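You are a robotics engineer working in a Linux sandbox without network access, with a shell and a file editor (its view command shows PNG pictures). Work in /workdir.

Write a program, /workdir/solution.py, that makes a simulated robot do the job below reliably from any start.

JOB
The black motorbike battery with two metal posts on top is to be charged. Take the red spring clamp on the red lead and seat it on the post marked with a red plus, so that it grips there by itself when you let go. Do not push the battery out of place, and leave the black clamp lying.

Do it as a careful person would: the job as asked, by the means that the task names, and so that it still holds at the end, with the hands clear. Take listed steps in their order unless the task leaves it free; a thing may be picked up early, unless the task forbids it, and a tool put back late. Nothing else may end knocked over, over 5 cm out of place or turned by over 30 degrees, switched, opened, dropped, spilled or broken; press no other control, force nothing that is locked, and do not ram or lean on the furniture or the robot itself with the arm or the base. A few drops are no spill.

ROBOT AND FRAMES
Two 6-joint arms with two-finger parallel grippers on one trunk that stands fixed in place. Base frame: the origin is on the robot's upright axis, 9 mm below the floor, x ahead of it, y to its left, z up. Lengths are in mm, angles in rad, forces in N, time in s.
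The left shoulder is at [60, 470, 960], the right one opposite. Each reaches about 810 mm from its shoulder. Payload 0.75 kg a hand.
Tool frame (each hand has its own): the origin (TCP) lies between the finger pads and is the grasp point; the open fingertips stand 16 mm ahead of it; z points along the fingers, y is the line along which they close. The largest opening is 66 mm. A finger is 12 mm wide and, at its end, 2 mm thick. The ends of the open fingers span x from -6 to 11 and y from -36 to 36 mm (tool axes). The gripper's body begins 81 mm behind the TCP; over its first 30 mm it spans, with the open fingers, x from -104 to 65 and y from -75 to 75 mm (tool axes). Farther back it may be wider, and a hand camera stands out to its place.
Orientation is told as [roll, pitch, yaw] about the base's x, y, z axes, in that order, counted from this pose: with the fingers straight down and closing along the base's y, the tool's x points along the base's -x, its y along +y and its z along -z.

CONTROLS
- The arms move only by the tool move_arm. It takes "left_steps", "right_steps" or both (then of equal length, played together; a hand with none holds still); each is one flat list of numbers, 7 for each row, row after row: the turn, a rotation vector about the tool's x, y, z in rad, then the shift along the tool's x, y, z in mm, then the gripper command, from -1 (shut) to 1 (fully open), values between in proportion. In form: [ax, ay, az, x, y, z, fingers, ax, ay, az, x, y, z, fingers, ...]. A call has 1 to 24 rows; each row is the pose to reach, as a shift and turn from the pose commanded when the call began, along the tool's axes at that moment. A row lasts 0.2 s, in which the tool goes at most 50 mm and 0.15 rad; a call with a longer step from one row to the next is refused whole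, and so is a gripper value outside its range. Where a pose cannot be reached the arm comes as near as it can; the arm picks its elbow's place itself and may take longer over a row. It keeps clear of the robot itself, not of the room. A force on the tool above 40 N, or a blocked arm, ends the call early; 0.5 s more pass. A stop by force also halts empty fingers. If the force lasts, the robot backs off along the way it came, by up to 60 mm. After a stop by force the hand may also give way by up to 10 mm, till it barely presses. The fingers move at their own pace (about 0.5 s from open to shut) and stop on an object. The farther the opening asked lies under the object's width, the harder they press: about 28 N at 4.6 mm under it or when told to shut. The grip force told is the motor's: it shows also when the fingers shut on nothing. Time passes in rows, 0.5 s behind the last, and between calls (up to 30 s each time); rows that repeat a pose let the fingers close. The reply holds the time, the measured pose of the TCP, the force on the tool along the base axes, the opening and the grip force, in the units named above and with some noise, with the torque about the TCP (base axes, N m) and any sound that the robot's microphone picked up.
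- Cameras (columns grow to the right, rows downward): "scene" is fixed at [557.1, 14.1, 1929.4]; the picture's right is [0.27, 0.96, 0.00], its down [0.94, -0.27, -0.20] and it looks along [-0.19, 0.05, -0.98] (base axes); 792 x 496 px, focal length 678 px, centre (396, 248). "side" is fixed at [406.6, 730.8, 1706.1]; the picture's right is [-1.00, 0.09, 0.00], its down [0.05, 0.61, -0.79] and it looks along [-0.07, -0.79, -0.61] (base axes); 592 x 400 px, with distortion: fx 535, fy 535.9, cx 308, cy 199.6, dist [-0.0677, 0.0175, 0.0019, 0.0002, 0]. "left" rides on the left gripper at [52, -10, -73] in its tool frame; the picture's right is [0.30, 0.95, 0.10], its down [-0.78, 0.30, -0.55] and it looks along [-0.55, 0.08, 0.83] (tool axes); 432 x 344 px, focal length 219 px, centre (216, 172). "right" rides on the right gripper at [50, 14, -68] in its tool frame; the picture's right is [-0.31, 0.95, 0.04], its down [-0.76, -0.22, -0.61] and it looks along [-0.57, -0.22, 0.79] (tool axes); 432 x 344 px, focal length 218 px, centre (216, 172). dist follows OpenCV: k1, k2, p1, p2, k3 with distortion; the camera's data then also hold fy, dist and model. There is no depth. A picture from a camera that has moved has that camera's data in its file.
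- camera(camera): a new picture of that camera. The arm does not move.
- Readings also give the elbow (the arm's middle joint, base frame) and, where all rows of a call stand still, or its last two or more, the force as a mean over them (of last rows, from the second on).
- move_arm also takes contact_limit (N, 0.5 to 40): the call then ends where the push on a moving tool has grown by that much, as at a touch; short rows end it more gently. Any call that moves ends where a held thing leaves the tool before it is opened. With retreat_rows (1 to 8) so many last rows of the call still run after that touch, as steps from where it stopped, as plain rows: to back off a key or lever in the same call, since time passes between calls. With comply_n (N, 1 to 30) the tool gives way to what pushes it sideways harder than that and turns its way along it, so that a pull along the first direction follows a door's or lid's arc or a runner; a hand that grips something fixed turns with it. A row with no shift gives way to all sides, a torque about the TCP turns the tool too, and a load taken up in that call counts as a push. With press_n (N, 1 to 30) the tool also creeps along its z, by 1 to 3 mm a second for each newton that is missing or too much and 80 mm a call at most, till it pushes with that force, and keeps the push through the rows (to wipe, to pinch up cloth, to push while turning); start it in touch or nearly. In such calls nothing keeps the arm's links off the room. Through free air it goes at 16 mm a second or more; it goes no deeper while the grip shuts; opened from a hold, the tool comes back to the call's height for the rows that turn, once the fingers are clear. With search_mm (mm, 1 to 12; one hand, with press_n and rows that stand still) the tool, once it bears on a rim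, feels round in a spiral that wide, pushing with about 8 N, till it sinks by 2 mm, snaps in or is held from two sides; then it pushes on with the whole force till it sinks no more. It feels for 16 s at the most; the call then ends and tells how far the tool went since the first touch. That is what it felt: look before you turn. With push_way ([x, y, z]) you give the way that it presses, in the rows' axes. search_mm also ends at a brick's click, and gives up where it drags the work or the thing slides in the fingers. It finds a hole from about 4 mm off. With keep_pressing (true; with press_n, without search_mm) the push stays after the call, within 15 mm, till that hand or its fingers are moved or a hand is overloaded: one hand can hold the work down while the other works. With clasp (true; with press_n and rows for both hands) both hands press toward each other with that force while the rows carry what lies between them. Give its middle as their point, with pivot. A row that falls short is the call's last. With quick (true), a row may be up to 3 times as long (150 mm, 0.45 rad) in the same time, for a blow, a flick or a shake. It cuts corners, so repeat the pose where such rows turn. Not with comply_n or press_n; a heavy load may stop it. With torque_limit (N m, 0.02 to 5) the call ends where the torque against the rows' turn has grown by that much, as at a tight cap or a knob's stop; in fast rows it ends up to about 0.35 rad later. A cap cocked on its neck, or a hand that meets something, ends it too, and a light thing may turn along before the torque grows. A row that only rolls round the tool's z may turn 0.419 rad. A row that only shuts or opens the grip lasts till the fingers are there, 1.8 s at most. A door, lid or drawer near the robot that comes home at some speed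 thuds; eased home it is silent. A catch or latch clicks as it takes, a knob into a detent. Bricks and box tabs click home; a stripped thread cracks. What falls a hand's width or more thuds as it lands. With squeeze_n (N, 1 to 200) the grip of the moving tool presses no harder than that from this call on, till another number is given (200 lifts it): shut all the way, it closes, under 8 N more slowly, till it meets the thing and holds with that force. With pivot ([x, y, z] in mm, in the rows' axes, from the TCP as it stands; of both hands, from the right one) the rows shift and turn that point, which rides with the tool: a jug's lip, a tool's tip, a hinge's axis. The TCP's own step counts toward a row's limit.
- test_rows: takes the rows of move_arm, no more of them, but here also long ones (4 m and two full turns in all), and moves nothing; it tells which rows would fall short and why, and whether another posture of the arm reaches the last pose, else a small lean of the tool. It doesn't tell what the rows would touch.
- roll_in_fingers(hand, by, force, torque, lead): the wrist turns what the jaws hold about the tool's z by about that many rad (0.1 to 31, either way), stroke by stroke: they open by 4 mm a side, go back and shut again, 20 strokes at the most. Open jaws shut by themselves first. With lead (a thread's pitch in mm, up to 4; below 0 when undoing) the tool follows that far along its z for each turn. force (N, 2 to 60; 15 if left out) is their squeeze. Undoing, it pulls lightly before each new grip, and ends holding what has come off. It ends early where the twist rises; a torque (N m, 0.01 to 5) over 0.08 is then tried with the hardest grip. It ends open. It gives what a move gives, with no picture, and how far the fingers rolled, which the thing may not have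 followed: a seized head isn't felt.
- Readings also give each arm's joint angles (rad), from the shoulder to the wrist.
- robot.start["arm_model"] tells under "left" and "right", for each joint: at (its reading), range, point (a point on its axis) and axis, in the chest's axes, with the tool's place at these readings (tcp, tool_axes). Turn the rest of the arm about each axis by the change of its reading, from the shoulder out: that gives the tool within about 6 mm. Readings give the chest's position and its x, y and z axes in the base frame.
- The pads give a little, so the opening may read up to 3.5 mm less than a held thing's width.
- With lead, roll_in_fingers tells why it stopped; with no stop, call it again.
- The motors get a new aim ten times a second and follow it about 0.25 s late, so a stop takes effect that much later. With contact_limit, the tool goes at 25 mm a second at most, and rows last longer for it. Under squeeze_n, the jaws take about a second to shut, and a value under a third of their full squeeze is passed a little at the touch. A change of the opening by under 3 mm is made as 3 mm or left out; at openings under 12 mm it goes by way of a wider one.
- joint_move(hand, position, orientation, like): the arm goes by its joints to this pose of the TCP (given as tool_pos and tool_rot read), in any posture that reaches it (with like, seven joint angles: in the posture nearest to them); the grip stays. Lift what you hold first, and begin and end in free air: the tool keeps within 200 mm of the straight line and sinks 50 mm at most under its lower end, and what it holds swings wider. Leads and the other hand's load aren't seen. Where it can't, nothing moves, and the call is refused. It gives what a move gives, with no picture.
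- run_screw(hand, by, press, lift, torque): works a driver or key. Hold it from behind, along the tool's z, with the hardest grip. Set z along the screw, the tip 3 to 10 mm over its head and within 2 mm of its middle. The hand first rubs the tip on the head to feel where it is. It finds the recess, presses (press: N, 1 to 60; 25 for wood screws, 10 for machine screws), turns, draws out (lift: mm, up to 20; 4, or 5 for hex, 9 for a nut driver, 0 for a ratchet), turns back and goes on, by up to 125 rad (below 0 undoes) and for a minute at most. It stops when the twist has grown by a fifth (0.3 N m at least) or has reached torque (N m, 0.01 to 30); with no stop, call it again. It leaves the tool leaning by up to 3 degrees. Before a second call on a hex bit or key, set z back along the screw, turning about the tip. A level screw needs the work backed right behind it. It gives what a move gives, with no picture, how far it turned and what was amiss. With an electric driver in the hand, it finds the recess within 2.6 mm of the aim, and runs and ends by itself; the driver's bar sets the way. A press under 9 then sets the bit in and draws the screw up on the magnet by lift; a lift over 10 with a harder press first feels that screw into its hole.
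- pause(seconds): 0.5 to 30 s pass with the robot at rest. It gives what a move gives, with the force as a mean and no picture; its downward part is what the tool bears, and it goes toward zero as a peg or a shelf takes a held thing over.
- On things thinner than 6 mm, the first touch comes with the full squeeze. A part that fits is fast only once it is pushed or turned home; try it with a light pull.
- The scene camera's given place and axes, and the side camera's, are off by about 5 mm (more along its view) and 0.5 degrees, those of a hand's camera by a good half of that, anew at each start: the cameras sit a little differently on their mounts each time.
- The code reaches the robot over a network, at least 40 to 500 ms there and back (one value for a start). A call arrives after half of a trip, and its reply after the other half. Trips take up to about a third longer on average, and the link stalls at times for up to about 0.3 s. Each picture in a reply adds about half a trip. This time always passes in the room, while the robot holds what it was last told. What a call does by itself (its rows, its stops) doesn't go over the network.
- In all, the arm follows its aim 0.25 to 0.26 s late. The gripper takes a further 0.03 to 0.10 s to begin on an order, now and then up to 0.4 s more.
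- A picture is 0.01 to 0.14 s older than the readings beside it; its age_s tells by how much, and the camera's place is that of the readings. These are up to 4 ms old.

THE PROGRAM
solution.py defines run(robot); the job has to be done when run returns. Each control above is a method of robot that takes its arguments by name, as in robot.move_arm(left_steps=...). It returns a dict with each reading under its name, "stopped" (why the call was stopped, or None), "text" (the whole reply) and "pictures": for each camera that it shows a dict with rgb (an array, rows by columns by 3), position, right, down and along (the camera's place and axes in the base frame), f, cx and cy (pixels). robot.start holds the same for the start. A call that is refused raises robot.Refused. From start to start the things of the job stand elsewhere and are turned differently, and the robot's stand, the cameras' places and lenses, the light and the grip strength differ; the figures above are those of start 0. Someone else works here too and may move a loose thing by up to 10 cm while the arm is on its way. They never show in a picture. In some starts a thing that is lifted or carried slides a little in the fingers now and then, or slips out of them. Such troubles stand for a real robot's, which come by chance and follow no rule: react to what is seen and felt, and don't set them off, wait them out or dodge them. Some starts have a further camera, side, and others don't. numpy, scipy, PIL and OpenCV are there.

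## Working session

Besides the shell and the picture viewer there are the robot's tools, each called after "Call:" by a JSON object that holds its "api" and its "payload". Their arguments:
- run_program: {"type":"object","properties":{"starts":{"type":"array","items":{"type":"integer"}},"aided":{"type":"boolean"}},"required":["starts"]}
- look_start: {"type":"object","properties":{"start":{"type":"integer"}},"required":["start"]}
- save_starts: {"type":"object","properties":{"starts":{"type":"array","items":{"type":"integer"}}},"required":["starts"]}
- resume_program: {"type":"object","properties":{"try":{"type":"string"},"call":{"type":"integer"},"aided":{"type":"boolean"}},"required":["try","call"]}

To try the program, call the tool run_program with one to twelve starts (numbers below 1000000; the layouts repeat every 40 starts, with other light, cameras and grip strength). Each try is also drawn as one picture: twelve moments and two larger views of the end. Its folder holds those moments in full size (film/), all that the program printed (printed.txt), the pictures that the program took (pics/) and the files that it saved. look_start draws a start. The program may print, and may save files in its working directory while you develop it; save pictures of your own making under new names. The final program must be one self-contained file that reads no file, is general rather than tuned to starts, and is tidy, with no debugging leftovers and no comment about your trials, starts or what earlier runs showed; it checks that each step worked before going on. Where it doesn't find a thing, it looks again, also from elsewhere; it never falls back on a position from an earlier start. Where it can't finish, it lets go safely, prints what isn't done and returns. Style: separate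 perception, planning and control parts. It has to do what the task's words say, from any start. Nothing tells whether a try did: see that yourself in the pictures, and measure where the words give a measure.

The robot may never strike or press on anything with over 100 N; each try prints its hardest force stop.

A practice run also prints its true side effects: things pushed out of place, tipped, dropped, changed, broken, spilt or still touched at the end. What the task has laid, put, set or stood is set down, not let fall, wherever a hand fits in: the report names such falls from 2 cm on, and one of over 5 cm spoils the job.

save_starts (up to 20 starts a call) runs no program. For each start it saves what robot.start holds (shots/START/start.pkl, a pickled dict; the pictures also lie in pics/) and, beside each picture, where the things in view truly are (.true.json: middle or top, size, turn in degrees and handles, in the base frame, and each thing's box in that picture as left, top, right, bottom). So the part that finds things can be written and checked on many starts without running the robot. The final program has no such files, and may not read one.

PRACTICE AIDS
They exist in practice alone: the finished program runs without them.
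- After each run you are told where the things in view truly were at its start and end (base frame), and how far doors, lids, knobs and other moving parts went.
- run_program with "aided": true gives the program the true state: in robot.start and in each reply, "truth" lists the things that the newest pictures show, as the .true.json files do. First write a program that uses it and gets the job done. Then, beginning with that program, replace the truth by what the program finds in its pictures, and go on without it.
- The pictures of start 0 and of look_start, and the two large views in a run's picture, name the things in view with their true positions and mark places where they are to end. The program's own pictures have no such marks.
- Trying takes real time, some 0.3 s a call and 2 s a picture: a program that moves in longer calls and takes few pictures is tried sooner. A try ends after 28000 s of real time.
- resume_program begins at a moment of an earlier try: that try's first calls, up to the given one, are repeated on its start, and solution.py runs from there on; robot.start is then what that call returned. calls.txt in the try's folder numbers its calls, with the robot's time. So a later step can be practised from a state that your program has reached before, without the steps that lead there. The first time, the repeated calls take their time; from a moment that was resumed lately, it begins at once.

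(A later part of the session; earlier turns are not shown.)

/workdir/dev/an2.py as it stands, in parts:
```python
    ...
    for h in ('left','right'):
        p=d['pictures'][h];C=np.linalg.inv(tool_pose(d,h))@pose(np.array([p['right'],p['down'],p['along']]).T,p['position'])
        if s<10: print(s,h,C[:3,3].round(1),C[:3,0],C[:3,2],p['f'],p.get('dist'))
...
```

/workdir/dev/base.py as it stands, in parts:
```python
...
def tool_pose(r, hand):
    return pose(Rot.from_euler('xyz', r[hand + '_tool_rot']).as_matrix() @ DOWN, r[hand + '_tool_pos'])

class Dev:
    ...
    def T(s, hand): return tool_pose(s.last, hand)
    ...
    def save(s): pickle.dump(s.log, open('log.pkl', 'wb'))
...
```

View /tmp/a.png

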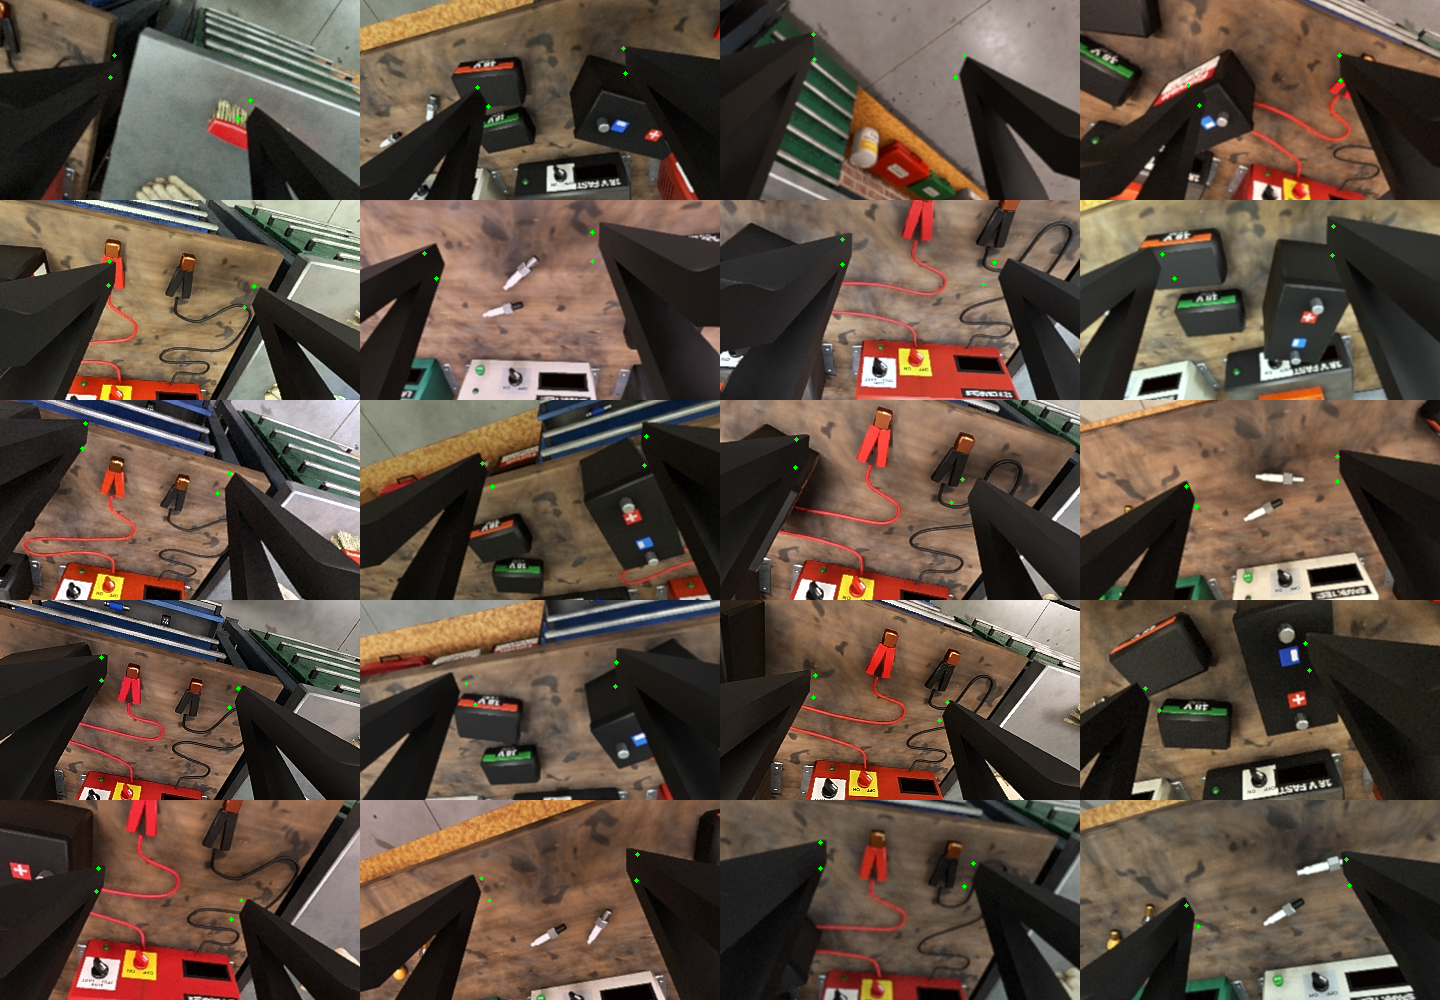

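```bash
mkdir -p /workdir/src; cd /workdir/src; cat > 10_geometry.py <<'E'
"""Seat the red charging clamp on the plus post of the motorbike battery.

The hand takes the lying clamp by its copper jaw, stands it upright over the post, lines the
two up in its own camera and pushes until the clamp snaps on.
Lengths are in mm, angles in rad, forces in N; a pose is a 4 x 4 matrix.
"""
import itertools
from dataclasses import dataclass
from functools import cached_property

import cv2
import numpy as np
from scipy.spatial import ConvexHull
from scipy.spatial.transform import Rotation

# ==================================================================================================
# Geometry
# ==================================================================================================

X, Y, Z = np.eye(3)
FINGERS_DOWN = np.diag([-1.0, 1.0, -1.0])


def norm(vectors):
    return np.linalg.norm(vectors, axis=-1)


def unit(vectors):
    return vectors / np.maximum(norm(vectors), 1e-9)[..., None]


def turn(vector):
    return Rotation.from_rotvec(vector).as_matrix()


def turn_vector(matrix):
    return Rotation.from_matrix(matrix[:3, :3]).as_rotvec()


def angle_between(a, b):
    return np.arccos(np.clip(unit(a) @ unit(b), -1, 1))


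def heading(vector):
    return np.arctan2(vector[1], vector[0])


def pose(axes=np.eye(3), place=(0, 0, 0)):
    matrix = np.eye(4)
    matrix[:3, :3], matrix[:3, 3] = axes, place
    return matrix


def inverse(matrix):
    return pose(matrix[:3, :3].T, -matrix[:3, :3].T @ matrix[:3, 3])


def moved(matrix, points):
    return np.asarray(points, float) @ matrix[:3, :3].T + matrix[:3, 3]


def shifted(matrix, by):
    return pose(matrix[:3, :3], matrix[:3, 3] + by)


def grid(*values):
    return np.array(list(itertools.product(*values)), float)


def box(size, middle=(0, 0, 0), axes=np.eye(3)):
    return moved(pose(axes, middle), grid(*[(-s / 2, s / 2) for s in size]))


class Solid:
    """A convex part: the hull of some corners, grown by a rounding radius."""

    def __init__(self, corners, colour=None, rounding=0.0, faceted=False):
        self.corners, self.colour = corners, colour
        self.rounding, self.faceted = rounding, faceted
        hull = ConvexHull(corners)
        self.planes = hull.equations
        edges = [(face, other, *np.delete(hull.simplices[face], k))
                 for (face, k), other in np.ndenumerate(hull.neighbors)
                 if other > face and self.planes[face, :3] @ self.planes[other, :3] < 0.999]
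        self.edge_faces, self.edge_ends = np.hsplit(np.array(edges), 2)

    def placed(self, where):
        return Solid(moved(where, self.corners), self.colour, self.rounding, self.faceted)

    def heights(self, points):
        return points @ self.planes[:, :3].T + self.planes[:, 3]

    def distance(self, points):
        """A lower bound on each point's distance from the part, negative inside it."""
        return self.heights(points).max(axis=-1) - self.rounding

    def edges_seen_from(self, eye):
        facing = (self.heights(eye) > 0)[self.edge_faces].sum(axis=1)
        return self.corners[self.edge_ends[facing > 0 if self.faceted else facing == 1]]

    def hides(self, eye, points):
        """Whether the part lies on the line of sight to each point."""
        near = self.heights(eye) - self.rounding
        rise = self.heights(points) - self.rounding - near
        crossing = -near / np.where(rise == 0, 1e-9, rise)
        enters = np.where(rise < 0, crossing, 0).max(axis=1)
        leaves = np.where(rise >= 0, crossing, 1).min(axis=1)
        return enters < np.minimum(leaves, 1 - 1e-4)


E
cat > 30_fit.py <<'E'
# ==================================================================================================
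# Perception
# ==================================================================================================

# The change of colour (red, green, blue) to be expected on stepping out of a part.
STEP_OUT_OF = {'red': np.array([-1.0, 0.7, 0.3], np.float32),
               'blue': np.array([1.0, 0.0, -1.0], np.float32),
               'dark': np.array([0.6, 0.4, 0.2], np.float32)}


class View:
    """A picture with its camera's lens and pose."""

    def __init__(self, picture, correction=np.eye(4)):
        axes = np.array([picture['right'], picture['down'], picture['along']]).T
        self.pose = pose(turn(turn_vector(axes)), picture['position']) @ correction
        self.rgb = np.asarray(picture['rgb'], np.float32)
        self.size = np.array(self.rgb.shape[1::-1])
        self.focal = np.array([picture['f'], picture.get('fy', picture['f'])])
        self.centre = np.array([picture['cx'], picture['cy']]) - 0.5
        self.distortion = picture.get('dist', np.zeros(5))

    def distort(self, flat):
        k1, k2, p1, p2, k3 = self.distortion
        x, y = np.moveaxis(np.clip(flat, -1.5, 1.5), -1, 0)
        r2 = x * x + y * y
        radial = r2 * (k1 + r2 * (k2 + r2 * k3))
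        return flat + np.stack([x * radial + 2 * p1 * x * y + p2 * (r2 + 2 * x * x),
                                y * radial + 2 * p2 * x * y + p1 * (r2 + 2 * y * y)], axis=-1)

    def depth(self, points):
        return (points - self.pose[:3, 3]) @ self.pose[:3, 2]

    def project(self, points):
        local = moved(inverse(self.pose), points)
        flat = local[..., :2] / np.maximum(local[..., 2:], 1e-3)
        return self.distort(flat) * self.focal + self.centre

    def rays(self, pixels):
        flat = seen = (pixels - self.centre) / self.focal
        for _ in range(4):
            flat = flat + seen - self.distort(flat)
        return unit(np.insert(flat, 2, 1, axis=-1) @ self.pose[:3, :3].T)

    def on_level(self, pixels, height):
        rays, eye = self.rays(pixels), self.pose[:3, 3]
        return eye + rays * (height - eye[2]) / np.minimum(rays[..., 2:], -1e-3)

    def shows(self, pixels, margin=3):
        return np.all((pixels >= margin) & (pixels <= self.size - 1 - margin), axis=-1)

    @cached_property
    def redness(self):
        r, g, b = cv2.split(cv2.GaussianBlur(self.rgb, (0, 0), 0.7))
        return (r - np.maximum(g, b) - np.maximum(g - b, 0)) / (r + 25)

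    @cached_property
    def blueness(self):
        r, g, b = cv2.split(cv2.GaussianBlur(self.rgb, (0, 0), 0.7))
        return (b - np.maximum(r, 0.8 * g)) / (b + 25)


def sample(image, pixels):
    return cv2.remap(image, pixels.astype(np.float32), None, cv2.INTER_LINEAR,
                     borderMode=cv2.BORDER_REPLICATE)


@dataclass
class Estimate:
    """A pose, its covariance (shift, then turn, in the thing's axes) and, for each colour,
    the share of the outline in view that the picture bore out."""
    pose: np.ndarray
    covariance: np.ndarray
    support: dict = None

    def loosened(self, shift, angle):
        return Estimate(self.pose, self.covariance + spread(shift, angle))


def spread(shift, angle):
    return np.diag(np.concatenate([np.ones(3) * shift, np.ones(3) * angle]) ** 2)


def nudged(where, step):
    return where @ pose(turn(step[3:]), step[:3])


class Outline:
    """Points along the edges that a view should show of a shape at a given pose."""

    def __init__(self, view, shape, where, blockers=(), spacing=3.0):
        eye = moved(inverse(where), view.pose[:3, 3])
        pieces = [self.trace(view, part, shape, where, eye, spacing) for part in shape]
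        points, normals = (np.concatenate(column) for column in zip(*pieces))
        parts = np.repeat(np.arange(len(shape)), [len(piece[0]) for piece in pieces])
        places = moved(where, points)
        depths = view.depth(places)
        keep = (depths > 15) & view.shows(view.project(places))
        for blocker in blockers:
            keep &= ~blocker.hides(view.pose[:3, 3], places)
        points, self.normals, self.parts = points[keep], normals[keep], parts[keep]
        bare = view.project(places[keep])
        rounding = np.array([part.rounding for part in shape])[self.parts]
        self.pixels = bare + self.normals * (rounding * view.focal[0] / depths[keep])[:, None]
        self.step_out = np.array([STEP_OUT_OF.get(part.colour, 0 * X) for part in shape])[self.parts]
        self.motion = np.stack([(view.project(moved(nudged(where, step), points)) - bare) / 1e-4
                                for step in np.eye(6) * 1e-4], axis=-1)

    @staticmethod
    def trace(view, part, shape, where, eye, spacing):
        """A part's edge points that no other part hides, and their outward normals in the view."""
        edges = part.edges_seen_from(eye)
        ends = view.project(moved(where, edges))
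        counts = np.minimum(norm(ends[:, 1] - ends[:, 0]) / spacing, 30).astype(int)
        edge = np.repeat(np.arange(len(edges)), counts)
        share = np.concatenate([np.zeros(0), *[(np.arange(n) + 0.8) / (n + 0.6) for n in counts]])
        along = edges[edge, 1] - edges[edge, 0]
        points = edges[edge, 0] + along * share[:, None]
        inward = unit(part.corners.mean(axis=0) - points)
        here, ahead, inside = (view.project(moved(where, points + 0.01 * step))
                               for step in (0, unit(along), inward))
        normals = unit((ahead - here)[:, ::-1] * [1, -1])
        normals *= np.where(np.sum(normals * (inside - here), axis=1) > 0, -1, 1)[:, None]
        hidden = np.zeros(len(points), bool)
        for other in shape:
            if other is not part:
                hidden |= other.hides(eye, points)
        return points[~hidden], normals[~hidden]

    def contrast(self, change):
        """How strongly colour changes across the outline (..., point, rgb) look like its edge."""
        expected = np.maximum(np.sum(change * self.step_out, axis=-1), 0)
        return np.where(self.step_out.any(axis=1), expected, 0.6 * norm(change))

    def measure(self, view, reach):
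        """For each point, how far out the picture's edge lies (px), and whether there is one."""
        offsets = np.arange(-np.ceil(reach) - 1, np.ceil(reach) + 1.1, 0.5)
        across = self.pixels + offsets[:, None, None] * self.normals
        tangents = self.normals[:, ::-1] * [1, -1]
        profile = np.mean([sample(view.rgb, across + k * tangents) for k in (-1, 0, 1)], axis=0)
        contrast, offsets = self.contrast(profile[2:] - profile[:-2]), offsets[2:-2]
        before, middle, after = contrast[:-2], contrast[1:-1], contrast[2:]
        merit = np.sqrt(middle) * np.exp(-0.7 * (offsets[:, None] / reach) ** 2)
        merit *= (middle >= before) & (middle > after) & (middle > 4)
        best = merit.argmax(axis=0), np.arange(len(self.pixels))
        bend = np.maximum(2 * middle[best] - before[best] - after[best], 1e-6)
        fraction = np.clip((after[best] - before[best]) / (2 * bend), -0.5, 0.5)
        return offsets[best[0]] + 0.5 * fraction, merit[best] > 0


def search_pose(view, shape, guess, blockers=()):
    """The pose within a guess's spread whose outline lies best on the picture's edges."""
    random = np.random.default_rng(0)
    root = np.linalg.cholesky(guess.covariance)
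    outline = Outline(view, shape, guess.pose, blockers, spacing=4.0)
    if len(outline.pixels) < 10:
        return guess.pose
    trials = 1.2 * random.standard_normal((3000, 6))
    for blur, jitter in ((2.5, 0.4), (2.0, 0.25), (1.5, 0.15), (1.2, 0.08), (1.0, 0.04), (1.0, 0)):
        soft = cv2.GaussianBlur(view.rgb, (0, 0), blur)
        pixels = outline.pixels + np.einsum('pij,tj->tpi', outline.motion @ root, trials)
        step = blur * outline.normals
        contrast = outline.contrast(sample(soft, pixels + step) - sample(soft, pixels - step))
        score = np.sum(contrast / (contrast + 30), axis=1) - 0.15 * np.sum(trials ** 2, axis=1)
        best = trials[np.argsort(-score)[:40]]
        trials = np.vstack([best, best.repeat(20, axis=0) + random.normal(0, jitter, (800, 6))])
    return nudged(guess.pose, root @ best[0])


def fit_pose(view, shape, guess, blockers=(), search=False):
    """Refine a guess by laying the shape's outline on the picture's edges."""
    where = search_pose(view, shape, guess, blockers) if search else guess.pose
    prior = np.linalg.inv(guess.covariance)
    support = {part.colour: 0.0 for part in shape}
    for reach in (4, 4, 3, 3, 2, 2, 1.5, 1.5):
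        outline = Outline(view, shape, where, blockers)
        if len(outline.pixels) < 10:
            return Estimate(guess.pose, guess.covariance, support)
        offsets, found = outline.measure(view, reach)
        slopes = np.einsum('pi,pij->pj', outline.normals, outline.motion)
        change = inverse(guess.pose) @ where
        pull = prior @ np.concatenate([change[:3, 3], turn_vector(change)])
        step = np.zeros(6)
        for _ in range(4):
            weights = found / (1 + ((offsets - slopes @ step) / (0.3 * reach)) ** 2)
            information = prior + (slopes.T * weights) @ slopes
            step = np.linalg.solve(information, slopes.T @ (weights * offsets) - pull)
        where = nudged(where, step)
    agrees = found & (np.abs(offsets - slopes @ step) < 1.0)
    colours = np.array([part.colour for part in shape])[outline.parts]
    for colour in support:
        support[colour] = agrees[colours == colour].sum() / max(np.sum(colours == colour), 6)
    return Estimate(where, np.linalg.inv(information), support)


E
cd ../dev; cat > lib.py <<'E'
import glob,pickle,sys,json,time
for _f in sorted(glob.glob('/workdir/src/[0-9]*.py')): exec(compile(open(_f).read(),_f,'exec'))
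from PIL import Image
np.set_printoptions(precision=2,suppress=True,linewidth=200)
def TP(r,h): return pose(Rotation.from_euler('xyz', r[h + '_tool_rot']).as_matrix() @ FINGERS_DOWN, r[h + '_tool_pos'])
def shot(s): return pickle.load(open(f'/workdir/shots/{s}/start.pkl','rb'))
def log(n): return pickle.load(open(glob.glob(f'/workdir/runs/{n}*/log.pkl' if '_' not in n else f'/workdir/runs/{n}/log.pkl')[0],'rb'))
def pics(n,cam):
    out={};last={}
    for i,(t,r) in enumerate(log(n)):
        last={**last,**r}
        if cam in r.get('pictures',{}): out[i]=(r['pictures'][cam],last)
    return out
def draw(view,items,size=400,pad=12,label='',box_=None):
    ols=[Outline(view,*it) for it in items]
    P=np.vstack([o.pixels for o in ols])
    if len(P)==0: P=np.array([[0,0],view.size])
    c=(P.min(0)+P.max(0))/2;r=(P.max(0)-P.min(0)).max()/2+pad
    if box_ is not None: c,r=np.array(box_[:2]),box_[2]
    k=size/2/r
    M=np.array([[k,0,size/2-k*c[0]],[0,k,size/2-k*c[1]]])
    im=cv2.warpAffine(((view.rgb/255)**.8*255).astype('u1'),M,(size,size),flags=cv2.INTER_CUBIC)
    for o in ols:
        if not len(o.pixels): continue
        off,f=o.measure(view,1.5)
        for p,g in zip(o.pixels,f&(abs(off)<1)):
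            q=(M@[*p,1]*16).astype(int);cv2.circle(im,(int(q[0]),int(q[1])),18,(0,255,0) if g else (255,0,255),-1,cv2.LINE_AA,4)
    cv2.putText(im,label,(2,12),0,.42,(255,255,0),1,cv2.LINE_AA)
    return im
def sheet(ims,cols,f='/tmp/a.png'):
    ims=list(ims)
    while len(ims)%cols: ims.append(ims[0]*0)
    Image.fromarray(np.vstack([np.hstack(ims[i:i+cols]) for i in range(0,len(ims),cols)])).save(f)
def calibrate(make,p0,sig,cases,iters=6,search=True):
    """cases: (view, guess, blockers, extra). Shared shape parameters, one pose a picture."""
    p=np.array(p0,float);sig=np.array(sig,float)
    W=[fit_pose(v,make(p,x),g,b,search=search).pose for v,g,b,x in cases]
    for it in range(iters):
        reach=max(1.5,4-it*.5)
        H=np.diag(1/sig**2);G=-(p-p0)/sig**2;keep=[];res=[]
        for (v,g,b,x),w in zip(cases,W):
            o=Outline(v,make(p,x),w,b);off,f=o.measure(v,reach);wt=f/(1+(off/(.3*reach))**2)
            A=np.einsum('pi,pij->pj',o.normals,o.motion);B=[]
            for k in range(len(p)):
                d=sig[k]*1e-3;q=p.copy();q[k]+=d;o2=Outline(v,make(q,x),w,b)
                D=o2.pixels[None]-o.pixels[:,None];j=norm(D).argmin(1);D=D[np.arange(len(j)),j]
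                wt=wt*(norm(D)<.05);B.append((D*o.normals).sum(1)/d)
            B=np.array(B).T;Pi=np.linalg.inv(g.covariance);c=inverse(g.pose)@w
            Haa=Pi+(A.T*wt)@A;Hab=(A.T*wt)@B;ga=A.T@(wt*off)-Pi@np.r_[c[:3,3],turn_vector(c)]
            H+=(B.T*wt)@B-Hab.T@np.linalg.solve(Haa,Hab);G=G+B.T@(wt*off)-Hab.T@np.linalg.solve(Haa,ga)
            keep.append((Haa,Hab,ga));res.append(np.where(f,abs(off),9))
        dp=np.linalg.solve(H,G);p=p+dp
        W=[nudged(w,np.linalg.solve(Haa,ga-Hab@dp)) for w,(Haa,Hab,ga) in zip(W,keep)]
    res=np.concatenate(res)
    print('params',p.round(3).tolist(),'\n +-',np.sqrt(np.diag(np.linalg.inv(H))).round(3).tolist(),'median res',np.median(res).round(2),'inl',(res<1).mean().round(2))
    return p,W
E
cat > cal_f.py <<'E'
exec(open('lib.py').read())
def make(p,gap):
    zt,xf,xr,tt,kf,kr,ko,ki=p;L=40
    c=np.vstack([grid((xr,xf),(0,tt),(zt,)),grid((xr-kr*L,xf+kf*L),(ki*L,tt+ko*L),(zt-L,))])+[0,gap/2,0]
    return [Solid(c*[1,s,1],'dark') for s in (1,-1)]
cases=[]
for s in range(20):
    d=shot(s)
    for h in ('left','right'):
        cases.append((View(d['pictures'][h]),Estimate(TP(d,h),spread(3,.006)),(),66))
p0=[16,5,-3,2,.25,.25,.3,0]
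p,W=calibrate(make,p0,[3,3,3,2,.2,.2,.2,.001],cases,10)
p,W=calibrate(make,p,[3,3,3,2,.2,.2,.2,.05],cases,8)
D=np.array([np.r_[(inverse(c[1].pose)@w)[:3,3],turn_vector(inverse(c[1].pose)@w)*57.3] for c,w in zip(cases,W)]);print(D.mean(0),D.std(0),abs(D).max(0))
sheet([draw(c[0],[(make(p,66),w)],380) for c,w in zip(cases[:12],W)],4)
E
time python3 cal_f.py
```

```text
params [14.534, 8.939, -0.791, -0.717, 0.245, 0.214, 0.328, 0.002] 
 +- [0.477, 0.464, 0.47, 0.045, 0.002, 0.003, 0.002, 0.001] median res 0.76 inl 0.53
params [16.165, 8.427, -1.796, 0.388, 0.229, 0.302, 0.36, 0.07] 
 +- [0.472, 0.479, 0.465, 0.353, 0.003, 0.004, 0.009, 0.002] median res 0.37 inl 0.56
[-0.04  1.15  0.04 -0.    0.01  0.02] [2.38 2.04 3.06 0.26 0.16 0.23] [6.69 5.   7.61 0.5  0.38 0.63]
real	0m23.381s
user	0m23.656s
sys	0m0.743s
```

View /tmp/a.png

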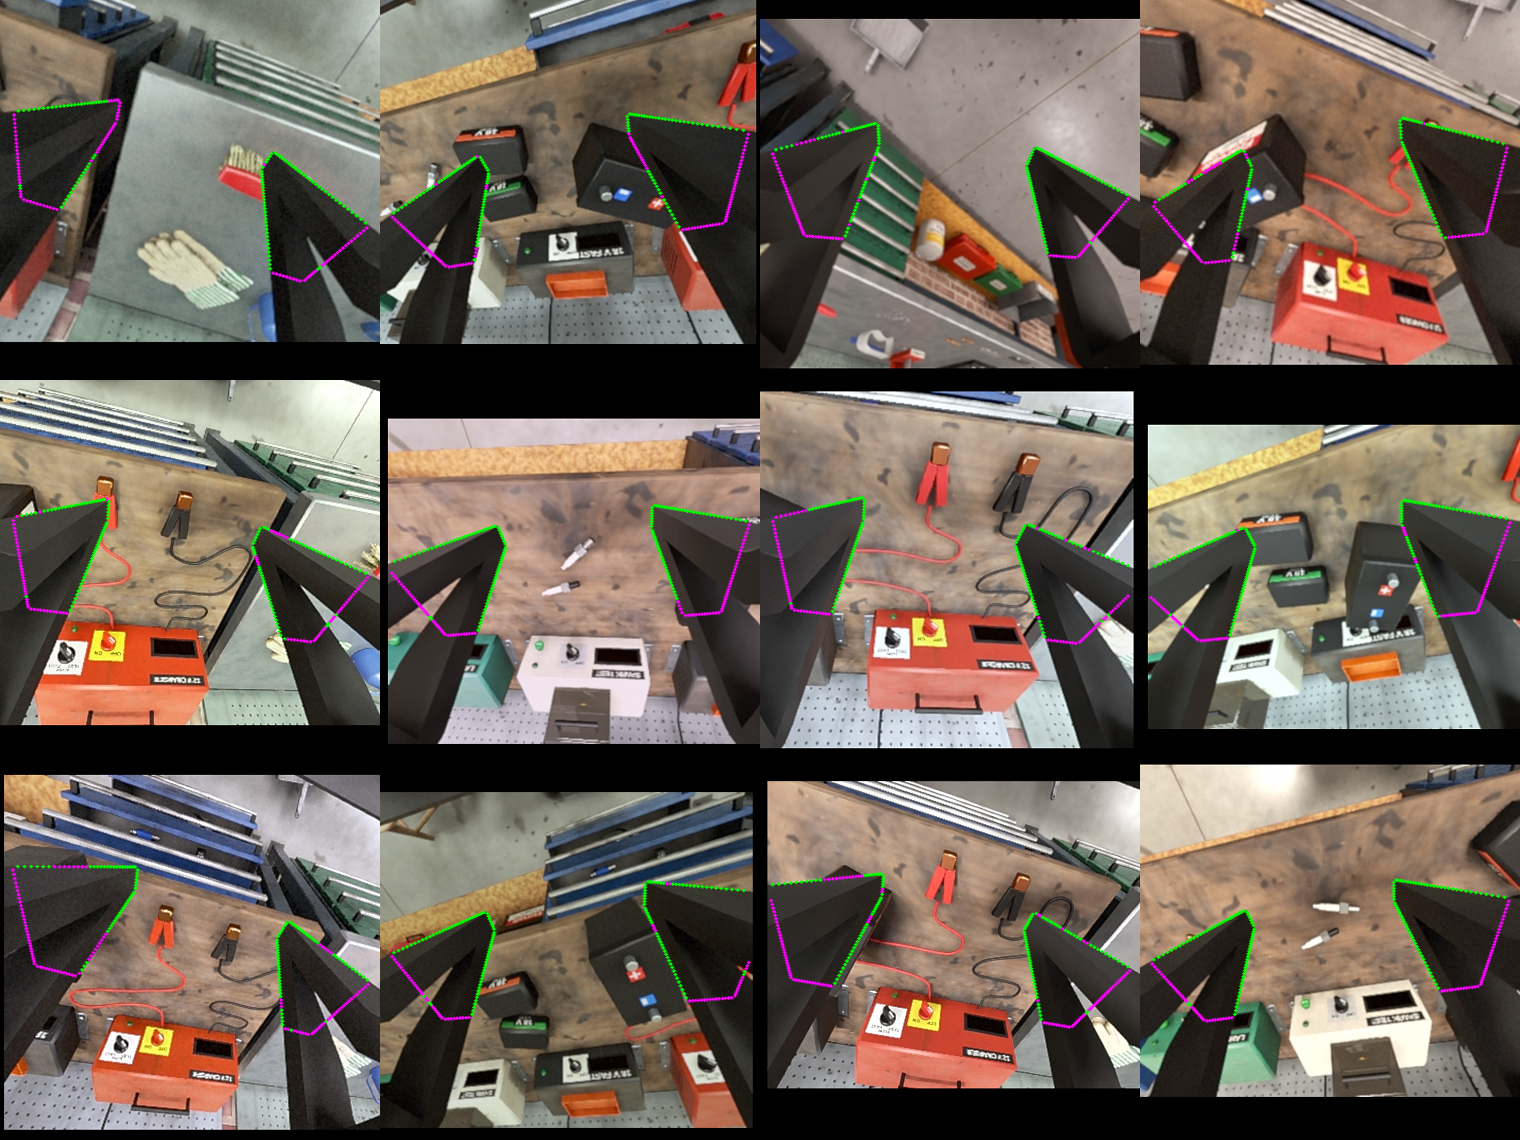

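```bash
cd /workdir && ls . src dev runs && cat src/10_geometry.py && cat src/30_fit.py
```

```text
.:
dev
pics
runs
shots
solution.py
src
start0

dev:
an1.py
an2.py
base.py
cal_f.py
e1.py
e2.py
e3.py
e4.py
e5.py
e6.py
e7.py
kin.py
lib.py
model.py
mont.py

runs:
002_start2
003_start2
004_start2
005_start2
006_start2
007_start2
008_start2
009_start2
010_start2
010_start5
011_start2
012_start2
013_start2
014_start2

src:
10_geometry.py
30_fit.py
"""Seat the red charging clamp on the plus post of the motorbike battery.

The hand takes the lying clamp by its copper jaw, stands it upright over the post, lines the
two up in its own camera and pushes until the clamp snaps on.
Lengths are in mm, angles in rad, forces in N; a pose is a 4 x 4 matrix.
"""
import itertools
from dataclasses import dataclass
from functools import cached_property

import cv2
import numpy as np
from scipy.spatial import ConvexHull
from scipy.spatial.transform import Rotation

# ==================================================================================================
# Geometry
# ==================================================================================================

X, Y, Z = np.eye(3)
FINGERS_DOWN = np.diag([-1.0, 1.0, -1.0])


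def norm(vectors):
    return np.linalg.norm(vectors, axis=-1)


def unit(vectors):
    return vectors / np.maximum(norm(vectors), 1e-9)[..., None]


def turn(vector):
    return Rotation.from_rotvec(vector).as_matrix()


def turn_vector(matrix):
    return Rotation.from_matrix(matrix[:3, :3]).as_rotvec()


def angle_between(a, b):
    return np.arccos(np.clip(unit(a) @ unit(b), -1, 1))


def heading(vector):
    return np.arctan2(vector[1], vector[0])


def pose(axes=np.eye(3), place=(0, 0, 0)):
    matrix = np.eye(4)
    matrix[:3, :3], matrix[:3, 3] = axes, place
    return matrix


def inverse(matrix):
    return pose(matrix[:3, :3].T, -matrix[:3, :3].T @ matrix[:3, 3])


def moved(matrix, points):
    return np.asarray(points, float) @ matrix[:3, :3].T + matrix[:3, 3]


def shifted(matrix, by):
    return pose(matrix[:3, :3], matrix[:3, 3] + by)


def grid(*values):
    return np.array(list(itertools.product(*values)), float)


def box(size, middle=(0, 0, 0), axes=np.eye(3)):
    return moved(pose(axes, middle), grid(*[(-s / 2, s / 2) for s in size]))


class Solid:
    """A convex part: the hull of some corners, grown by a rounding radius."""

    def __init__(self, corners, colour=None, rounding=0.0, faceted=False):
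        self.corners, self.colour = corners, colour
        self.rounding, self.faceted = rounding, faceted
        hull = ConvexHull(corners)
        self.planes = hull.equations
        edges = [(face, other, *np.delete(hull.simplices[face], k))
                 for (face, k), other in np.ndenumerate(hull.neighbors)
                 if other > face and self.planes[face, :3] @ self.planes[other, :3] < 0.999]
        self.edge_faces, self.edge_ends = np.hsplit(np.array(edges), 2)

    def placed(self, where):
        return Solid(moved(where, self.corners), self.colour, self.rounding, self.faceted)

    def heights(self, points):
        return points @ self.planes[:, :3].T + self.planes[:, 3]

    def distance(self, points):
        """A lower bound on each point's distance from the part, negative inside it."""
        return self.heights(points).max(axis=-1) - self.rounding

    def edges_seen_from(self, eye):
        facing = (self.heights(eye) > 0)[self.edge_faces].sum(axis=1)
        return self.corners[self.edge_ends[facing > 0 if self.faceted else facing == 1]]

    def hides(self, eye, points):
        """Whether the part lies on the line of sight to each point."""
        near = self.heights(eye) - self.rounding
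        rise = self.heights(points) - self.rounding - near
        crossing = -near / np.where(rise == 0, 1e-9, rise)
        enters = np.where(rise < 0, crossing, 0).max(axis=1)
        leaves = np.where(rise >= 0, crossing, 1).min(axis=1)
        return enters < np.minimum(leaves, 1 - 1e-4)


# ==================================================================================================
# Perception
# ==================================================================================================

# The change of colour (red, green, blue) to be expected on stepping out of a part.
STEP_OUT_OF = {'red': np.array([-1.0, 0.7, 0.3], np.float32),
               'blue': np.array([1.0, 0.0, -1.0], np.float32),
               'dark': np.array([0.6, 0.4, 0.2], np.float32)}


class View:
    """A picture with its camera's lens and pose."""

    def __init__(self, picture, correction=np.eye(4)):
        axes = np.array([picture['right'], picture['down'], picture['along']]).T
        self.pose = pose(turn(turn_vector(axes)), picture['position']) @ correction
        self.rgb = np.asarray(picture['rgb'], np.float32)
        self.size = np.array(self.rgb.shape[1::-1])
        self.focal = np.array([picture['f'], picture.get('fy', picture['f'])])
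        self.centre = np.array([picture['cx'], picture['cy']]) - 0.5
        self.distortion = picture.get('dist', np.zeros(5))

    def distort(self, flat):
        k1, k2, p1, p2, k3 = self.distortion
        x, y = np.moveaxis(np.clip(flat, -1.5, 1.5), -1, 0)
        r2 = x * x + y * y
        radial = r2 * (k1 + r2 * (k2 + r2 * k3))
        return flat + np.stack([x * radial + 2 * p1 * x * y + p2 * (r2 + 2 * x * x),
                                y * radial + 2 * p2 * x * y + p1 * (r2 + 2 * y * y)], axis=-1)

    def depth(self, points):
        return (points - self.pose[:3, 3]) @ self.pose[:3, 2]

    def project(self, points):
        local = moved(inverse(self.pose), points)
        flat = local[..., :2] / np.maximum(local[..., 2:], 1e-3)
        return self.distort(flat) * self.focal + self.centre

    def rays(self, pixels):
        flat = seen = (pixels - self.centre) / self.focal
        for _ in range(4):
            flat = flat + seen - self.distort(flat)
        return unit(np.insert(flat, 2, 1, axis=-1) @ self.pose[:3, :3].T)

    def on_level(self, pixels, height):
        rays, eye = self.rays(pixels), self.pose[:3, 3]
        return eye + rays * (height - eye[2]) / np.minimum(rays[..., 2:], -1e-3)

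    def shows(self, pixels, margin=3):
        return np.all((pixels >= margin) & (pixels <= self.size - 1 - margin), axis=-1)

    @cached_property
    def redness(self):
        r, g, b = cv2.split(cv2.GaussianBlur(self.rgb, (0, 0), 0.7))
        return (r - np.maximum(g, b) - np.maximum(g - b, 0)) / (r + 25)

    @cached_property
    def blueness(self):
        r, g, b = cv2.split(cv2.GaussianBlur(self.rgb, (0, 0), 0.7))
        return (b - np.maximum(r, 0.8 * g)) / (b + 25)


def sample(image, pixels):
    return cv2.remap(image, pixels.astype(np.float32), None, cv2.INTER_LINEAR,
                     borderMode=cv2.BORDER_REPLICATE)


@dataclass
class Estimate:
    """A pose, its covariance (shift, then turn, in the thing's axes) and, for each colour,
    the share of the outline in view that the picture bore out."""
    pose: np.ndarray
    covariance: np.ndarray
    support: dict = None

    def loosened(self, shift, angle):
        return Estimate(self.pose, self.covariance + spread(shift, angle))


def spread(shift, angle):
    return np.diag(np.concatenate([np.ones(3) * shift, np.ones(3) * angle]) ** 2)


def nudged(where, step):
    return where @ pose(turn(step[3:]), step[:3])


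class Outline:
    """Points along the edges that a view should show of a shape at a given pose."""

    def __init__(self, view, shape, where, blockers=(), spacing=3.0):
        eye = moved(inverse(where), view.pose[:3, 3])
        pieces = [self.trace(view, part, shape, where, eye, spacing) for part in shape]
        points, normals = (np.concatenate(column) for column in zip(*pieces))
        parts = np.repeat(np.arange(len(shape)), [len(piece[0]) for piece in pieces])
        places = moved(where, points)
        depths = view.depth(places)
        keep = (depths > 15) & view.shows(view.project(places))
        for blocker in blockers:
            keep &= ~blocker.hides(view.pose[:3, 3], places)
        points, self.normals, self.parts = points[keep], normals[keep], parts[keep]
        bare = view.project(places[keep])
        rounding = np.array([part.rounding for part in shape])[self.parts]
        self.pixels = bare + self.normals * (rounding * view.focal[0] / depths[keep])[:, None]
        self.step_out = np.array([STEP_OUT_OF.get(part.colour, 0 * X) for part in shape])[self.parts]
        self.motion = np.stack([(view.project(moved(nudged(where, step), points)) - bare) / 1e-4
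                                for step in np.eye(6) * 1e-4], axis=-1)

    @staticmethod
    def trace(view, part, shape, where, eye, spacing):
        """A part's edge points that no other part hides, and their outward normals in the view."""
        edges = part.edges_seen_from(eye)
        ends = view.project(moved(where, edges))
        counts = np.minimum(norm(ends[:, 1] - ends[:, 0]) / spacing, 30).astype(int)
        edge = np.repeat(np.arange(len(edges)), counts)
        share = np.concatenate([np.zeros(0), *[(np.arange(n) + 0.8) / (n + 0.6) for n in counts]])
        along = edges[edge, 1] - edges[edge, 0]
        points = edges[edge, 0] + along * share[:, None]
        inward = unit(part.corners.mean(axis=0) - points)
        here, ahead, inside = (view.project(moved(where, points + 0.01 * step))
                               for step in (0, unit(along), inward))
        normals = unit((ahead - here)[:, ::-1] * [1, -1])
        normals *= np.where(np.sum(normals * (inside - here), axis=1) > 0, -1, 1)[:, None]
        hidden = np.zeros(len(points), bool)
        for other in shape:
            if other is not part:
                hidden |= other.hides(eye, points)
        return points[~hidden], normals[~hidden]

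    def contrast(self, change):
        """How strongly colour changes across the outline (..., point, rgb) look like its edge."""
        expected = np.maximum(np.sum(change * self.step_out, axis=-1), 0)
        return np.where(self.step_out.any(axis=1), expected, 0.6 * norm(change))

    def measure(self, view, reach):
        """For each point, how far out the picture's edge lies (px), and whether there is one."""
        offsets = np.arange(-np.ceil(reach) - 1, np.ceil(reach) + 1.1, 0.5)
        across = self.pixels + offsets[:, None, None] * self.normals
        tangents = self.normals[:, ::-1] * [1, -1]
        profile = np.mean([sample(view.rgb, across + k * tangents) for k in (-1, 0, 1)], axis=0)
        contrast, offsets = self.contrast(profile[2:] - profile[:-2]), offsets[2:-2]
        before, middle, after = contrast[:-2], contrast[1:-1], contrast[2:]
        merit = np.sqrt(middle) * np.exp(-0.7 * (offsets[:, None] / reach) ** 2)
        merit *= (middle >= before) & (middle > after) & (middle > 4)
        best = merit.argmax(axis=0), np.arange(len(self.pixels))
        bend = np.maximum(2 * middle[best] - before[best] - after[best], 1e-6)
        fraction = np.clip((after[best] - before[best]) / (2 * bend), -0.5, 0.5)
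        return offsets[best[0]] + 0.5 * fraction, merit[best] > 0


def search_pose(view, shape, guess, blockers=()):
    """The pose within a guess's spread whose outline lies best on the picture's edges."""
    random = np.random.default_rng(0)
    root = np.linalg.cholesky(guess.covariance)
    outline = Outline(view, shape, guess.pose, blockers, spacing=4.0)
    if len(outline.pixels) < 10:
        return guess.pose
    trials = 1.2 * random.standard_normal((3000, 6))
    for blur, jitter in ((2.5, 0.4), (2.0, 0.25), (1.5, 0.15), (1.2, 0.08), (1.0, 0.04), (1.0, 0)):
        soft = cv2.GaussianBlur(view.rgb, (0, 0), blur)
        pixels = outline.pixels + np.einsum('pij,tj->tpi', outline.motion @ root, trials)
        step = blur * outline.normals
        contrast = outline.contrast(sample(soft, pixels + step) - sample(soft, pixels - step))
        score = np.sum(contrast / (contrast + 30), axis=1) - 0.15 * np.sum(trials ** 2, axis=1)
        best = trials[np.argsort(-score)[:40]]
        trials = np.vstack([best, best.repeat(20, axis=0) + random.normal(0, jitter, (800, 6))])
    return nudged(guess.pose, root @ best[0])


def fit_pose(view, shape, guess, blockers=(), search=False):
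    """Refine a guess by laying the shape's outline on the picture's edges."""
    where = search_pose(view, shape, guess, blockers) if search else guess.pose
    prior = np.linalg.inv(guess.covariance)
    support = {part.colour: 0.0 for part in shape}
    for reach in (4, 4, 3, 3, 2, 2, 1.5, 1.5):
        outline = Outline(view, shape, where, blockers)
        if len(outline.pixels) < 10:
            return Estimate(guess.pose, guess.covariance, support)
        offsets, found = outline.measure(view, reach)
        slopes = np.einsum('pi,pij->pj', outline.normals, outline.motion)
        change = inverse(guess.pose) @ where
        pull = prior @ np.concatenate([change[:3, 3], turn_vector(change)])
        step = np.zeros(6)
        for _ in range(4):
            weights = found / (1 + ((offsets - slopes @ step) / (0.3 * reach)) ** 2)
            information = prior + (slopes.T * weights) @ slopes
            step = np.linalg.solve(information, slopes.T @ (weights * offsets) - pull)
        where = nudged(where, step)
    agrees = found & (np.abs(offsets - slopes @ step) < 1.0)
    colours = np.array([part.colour for part in shape])[outline.parts]
    for colour in support:
        support[colour] = agrees[colours == colour].sum() / max(np.sum(colours == colour), 6)
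    return Estimate(where, np.linalg.inv(information), support)
```

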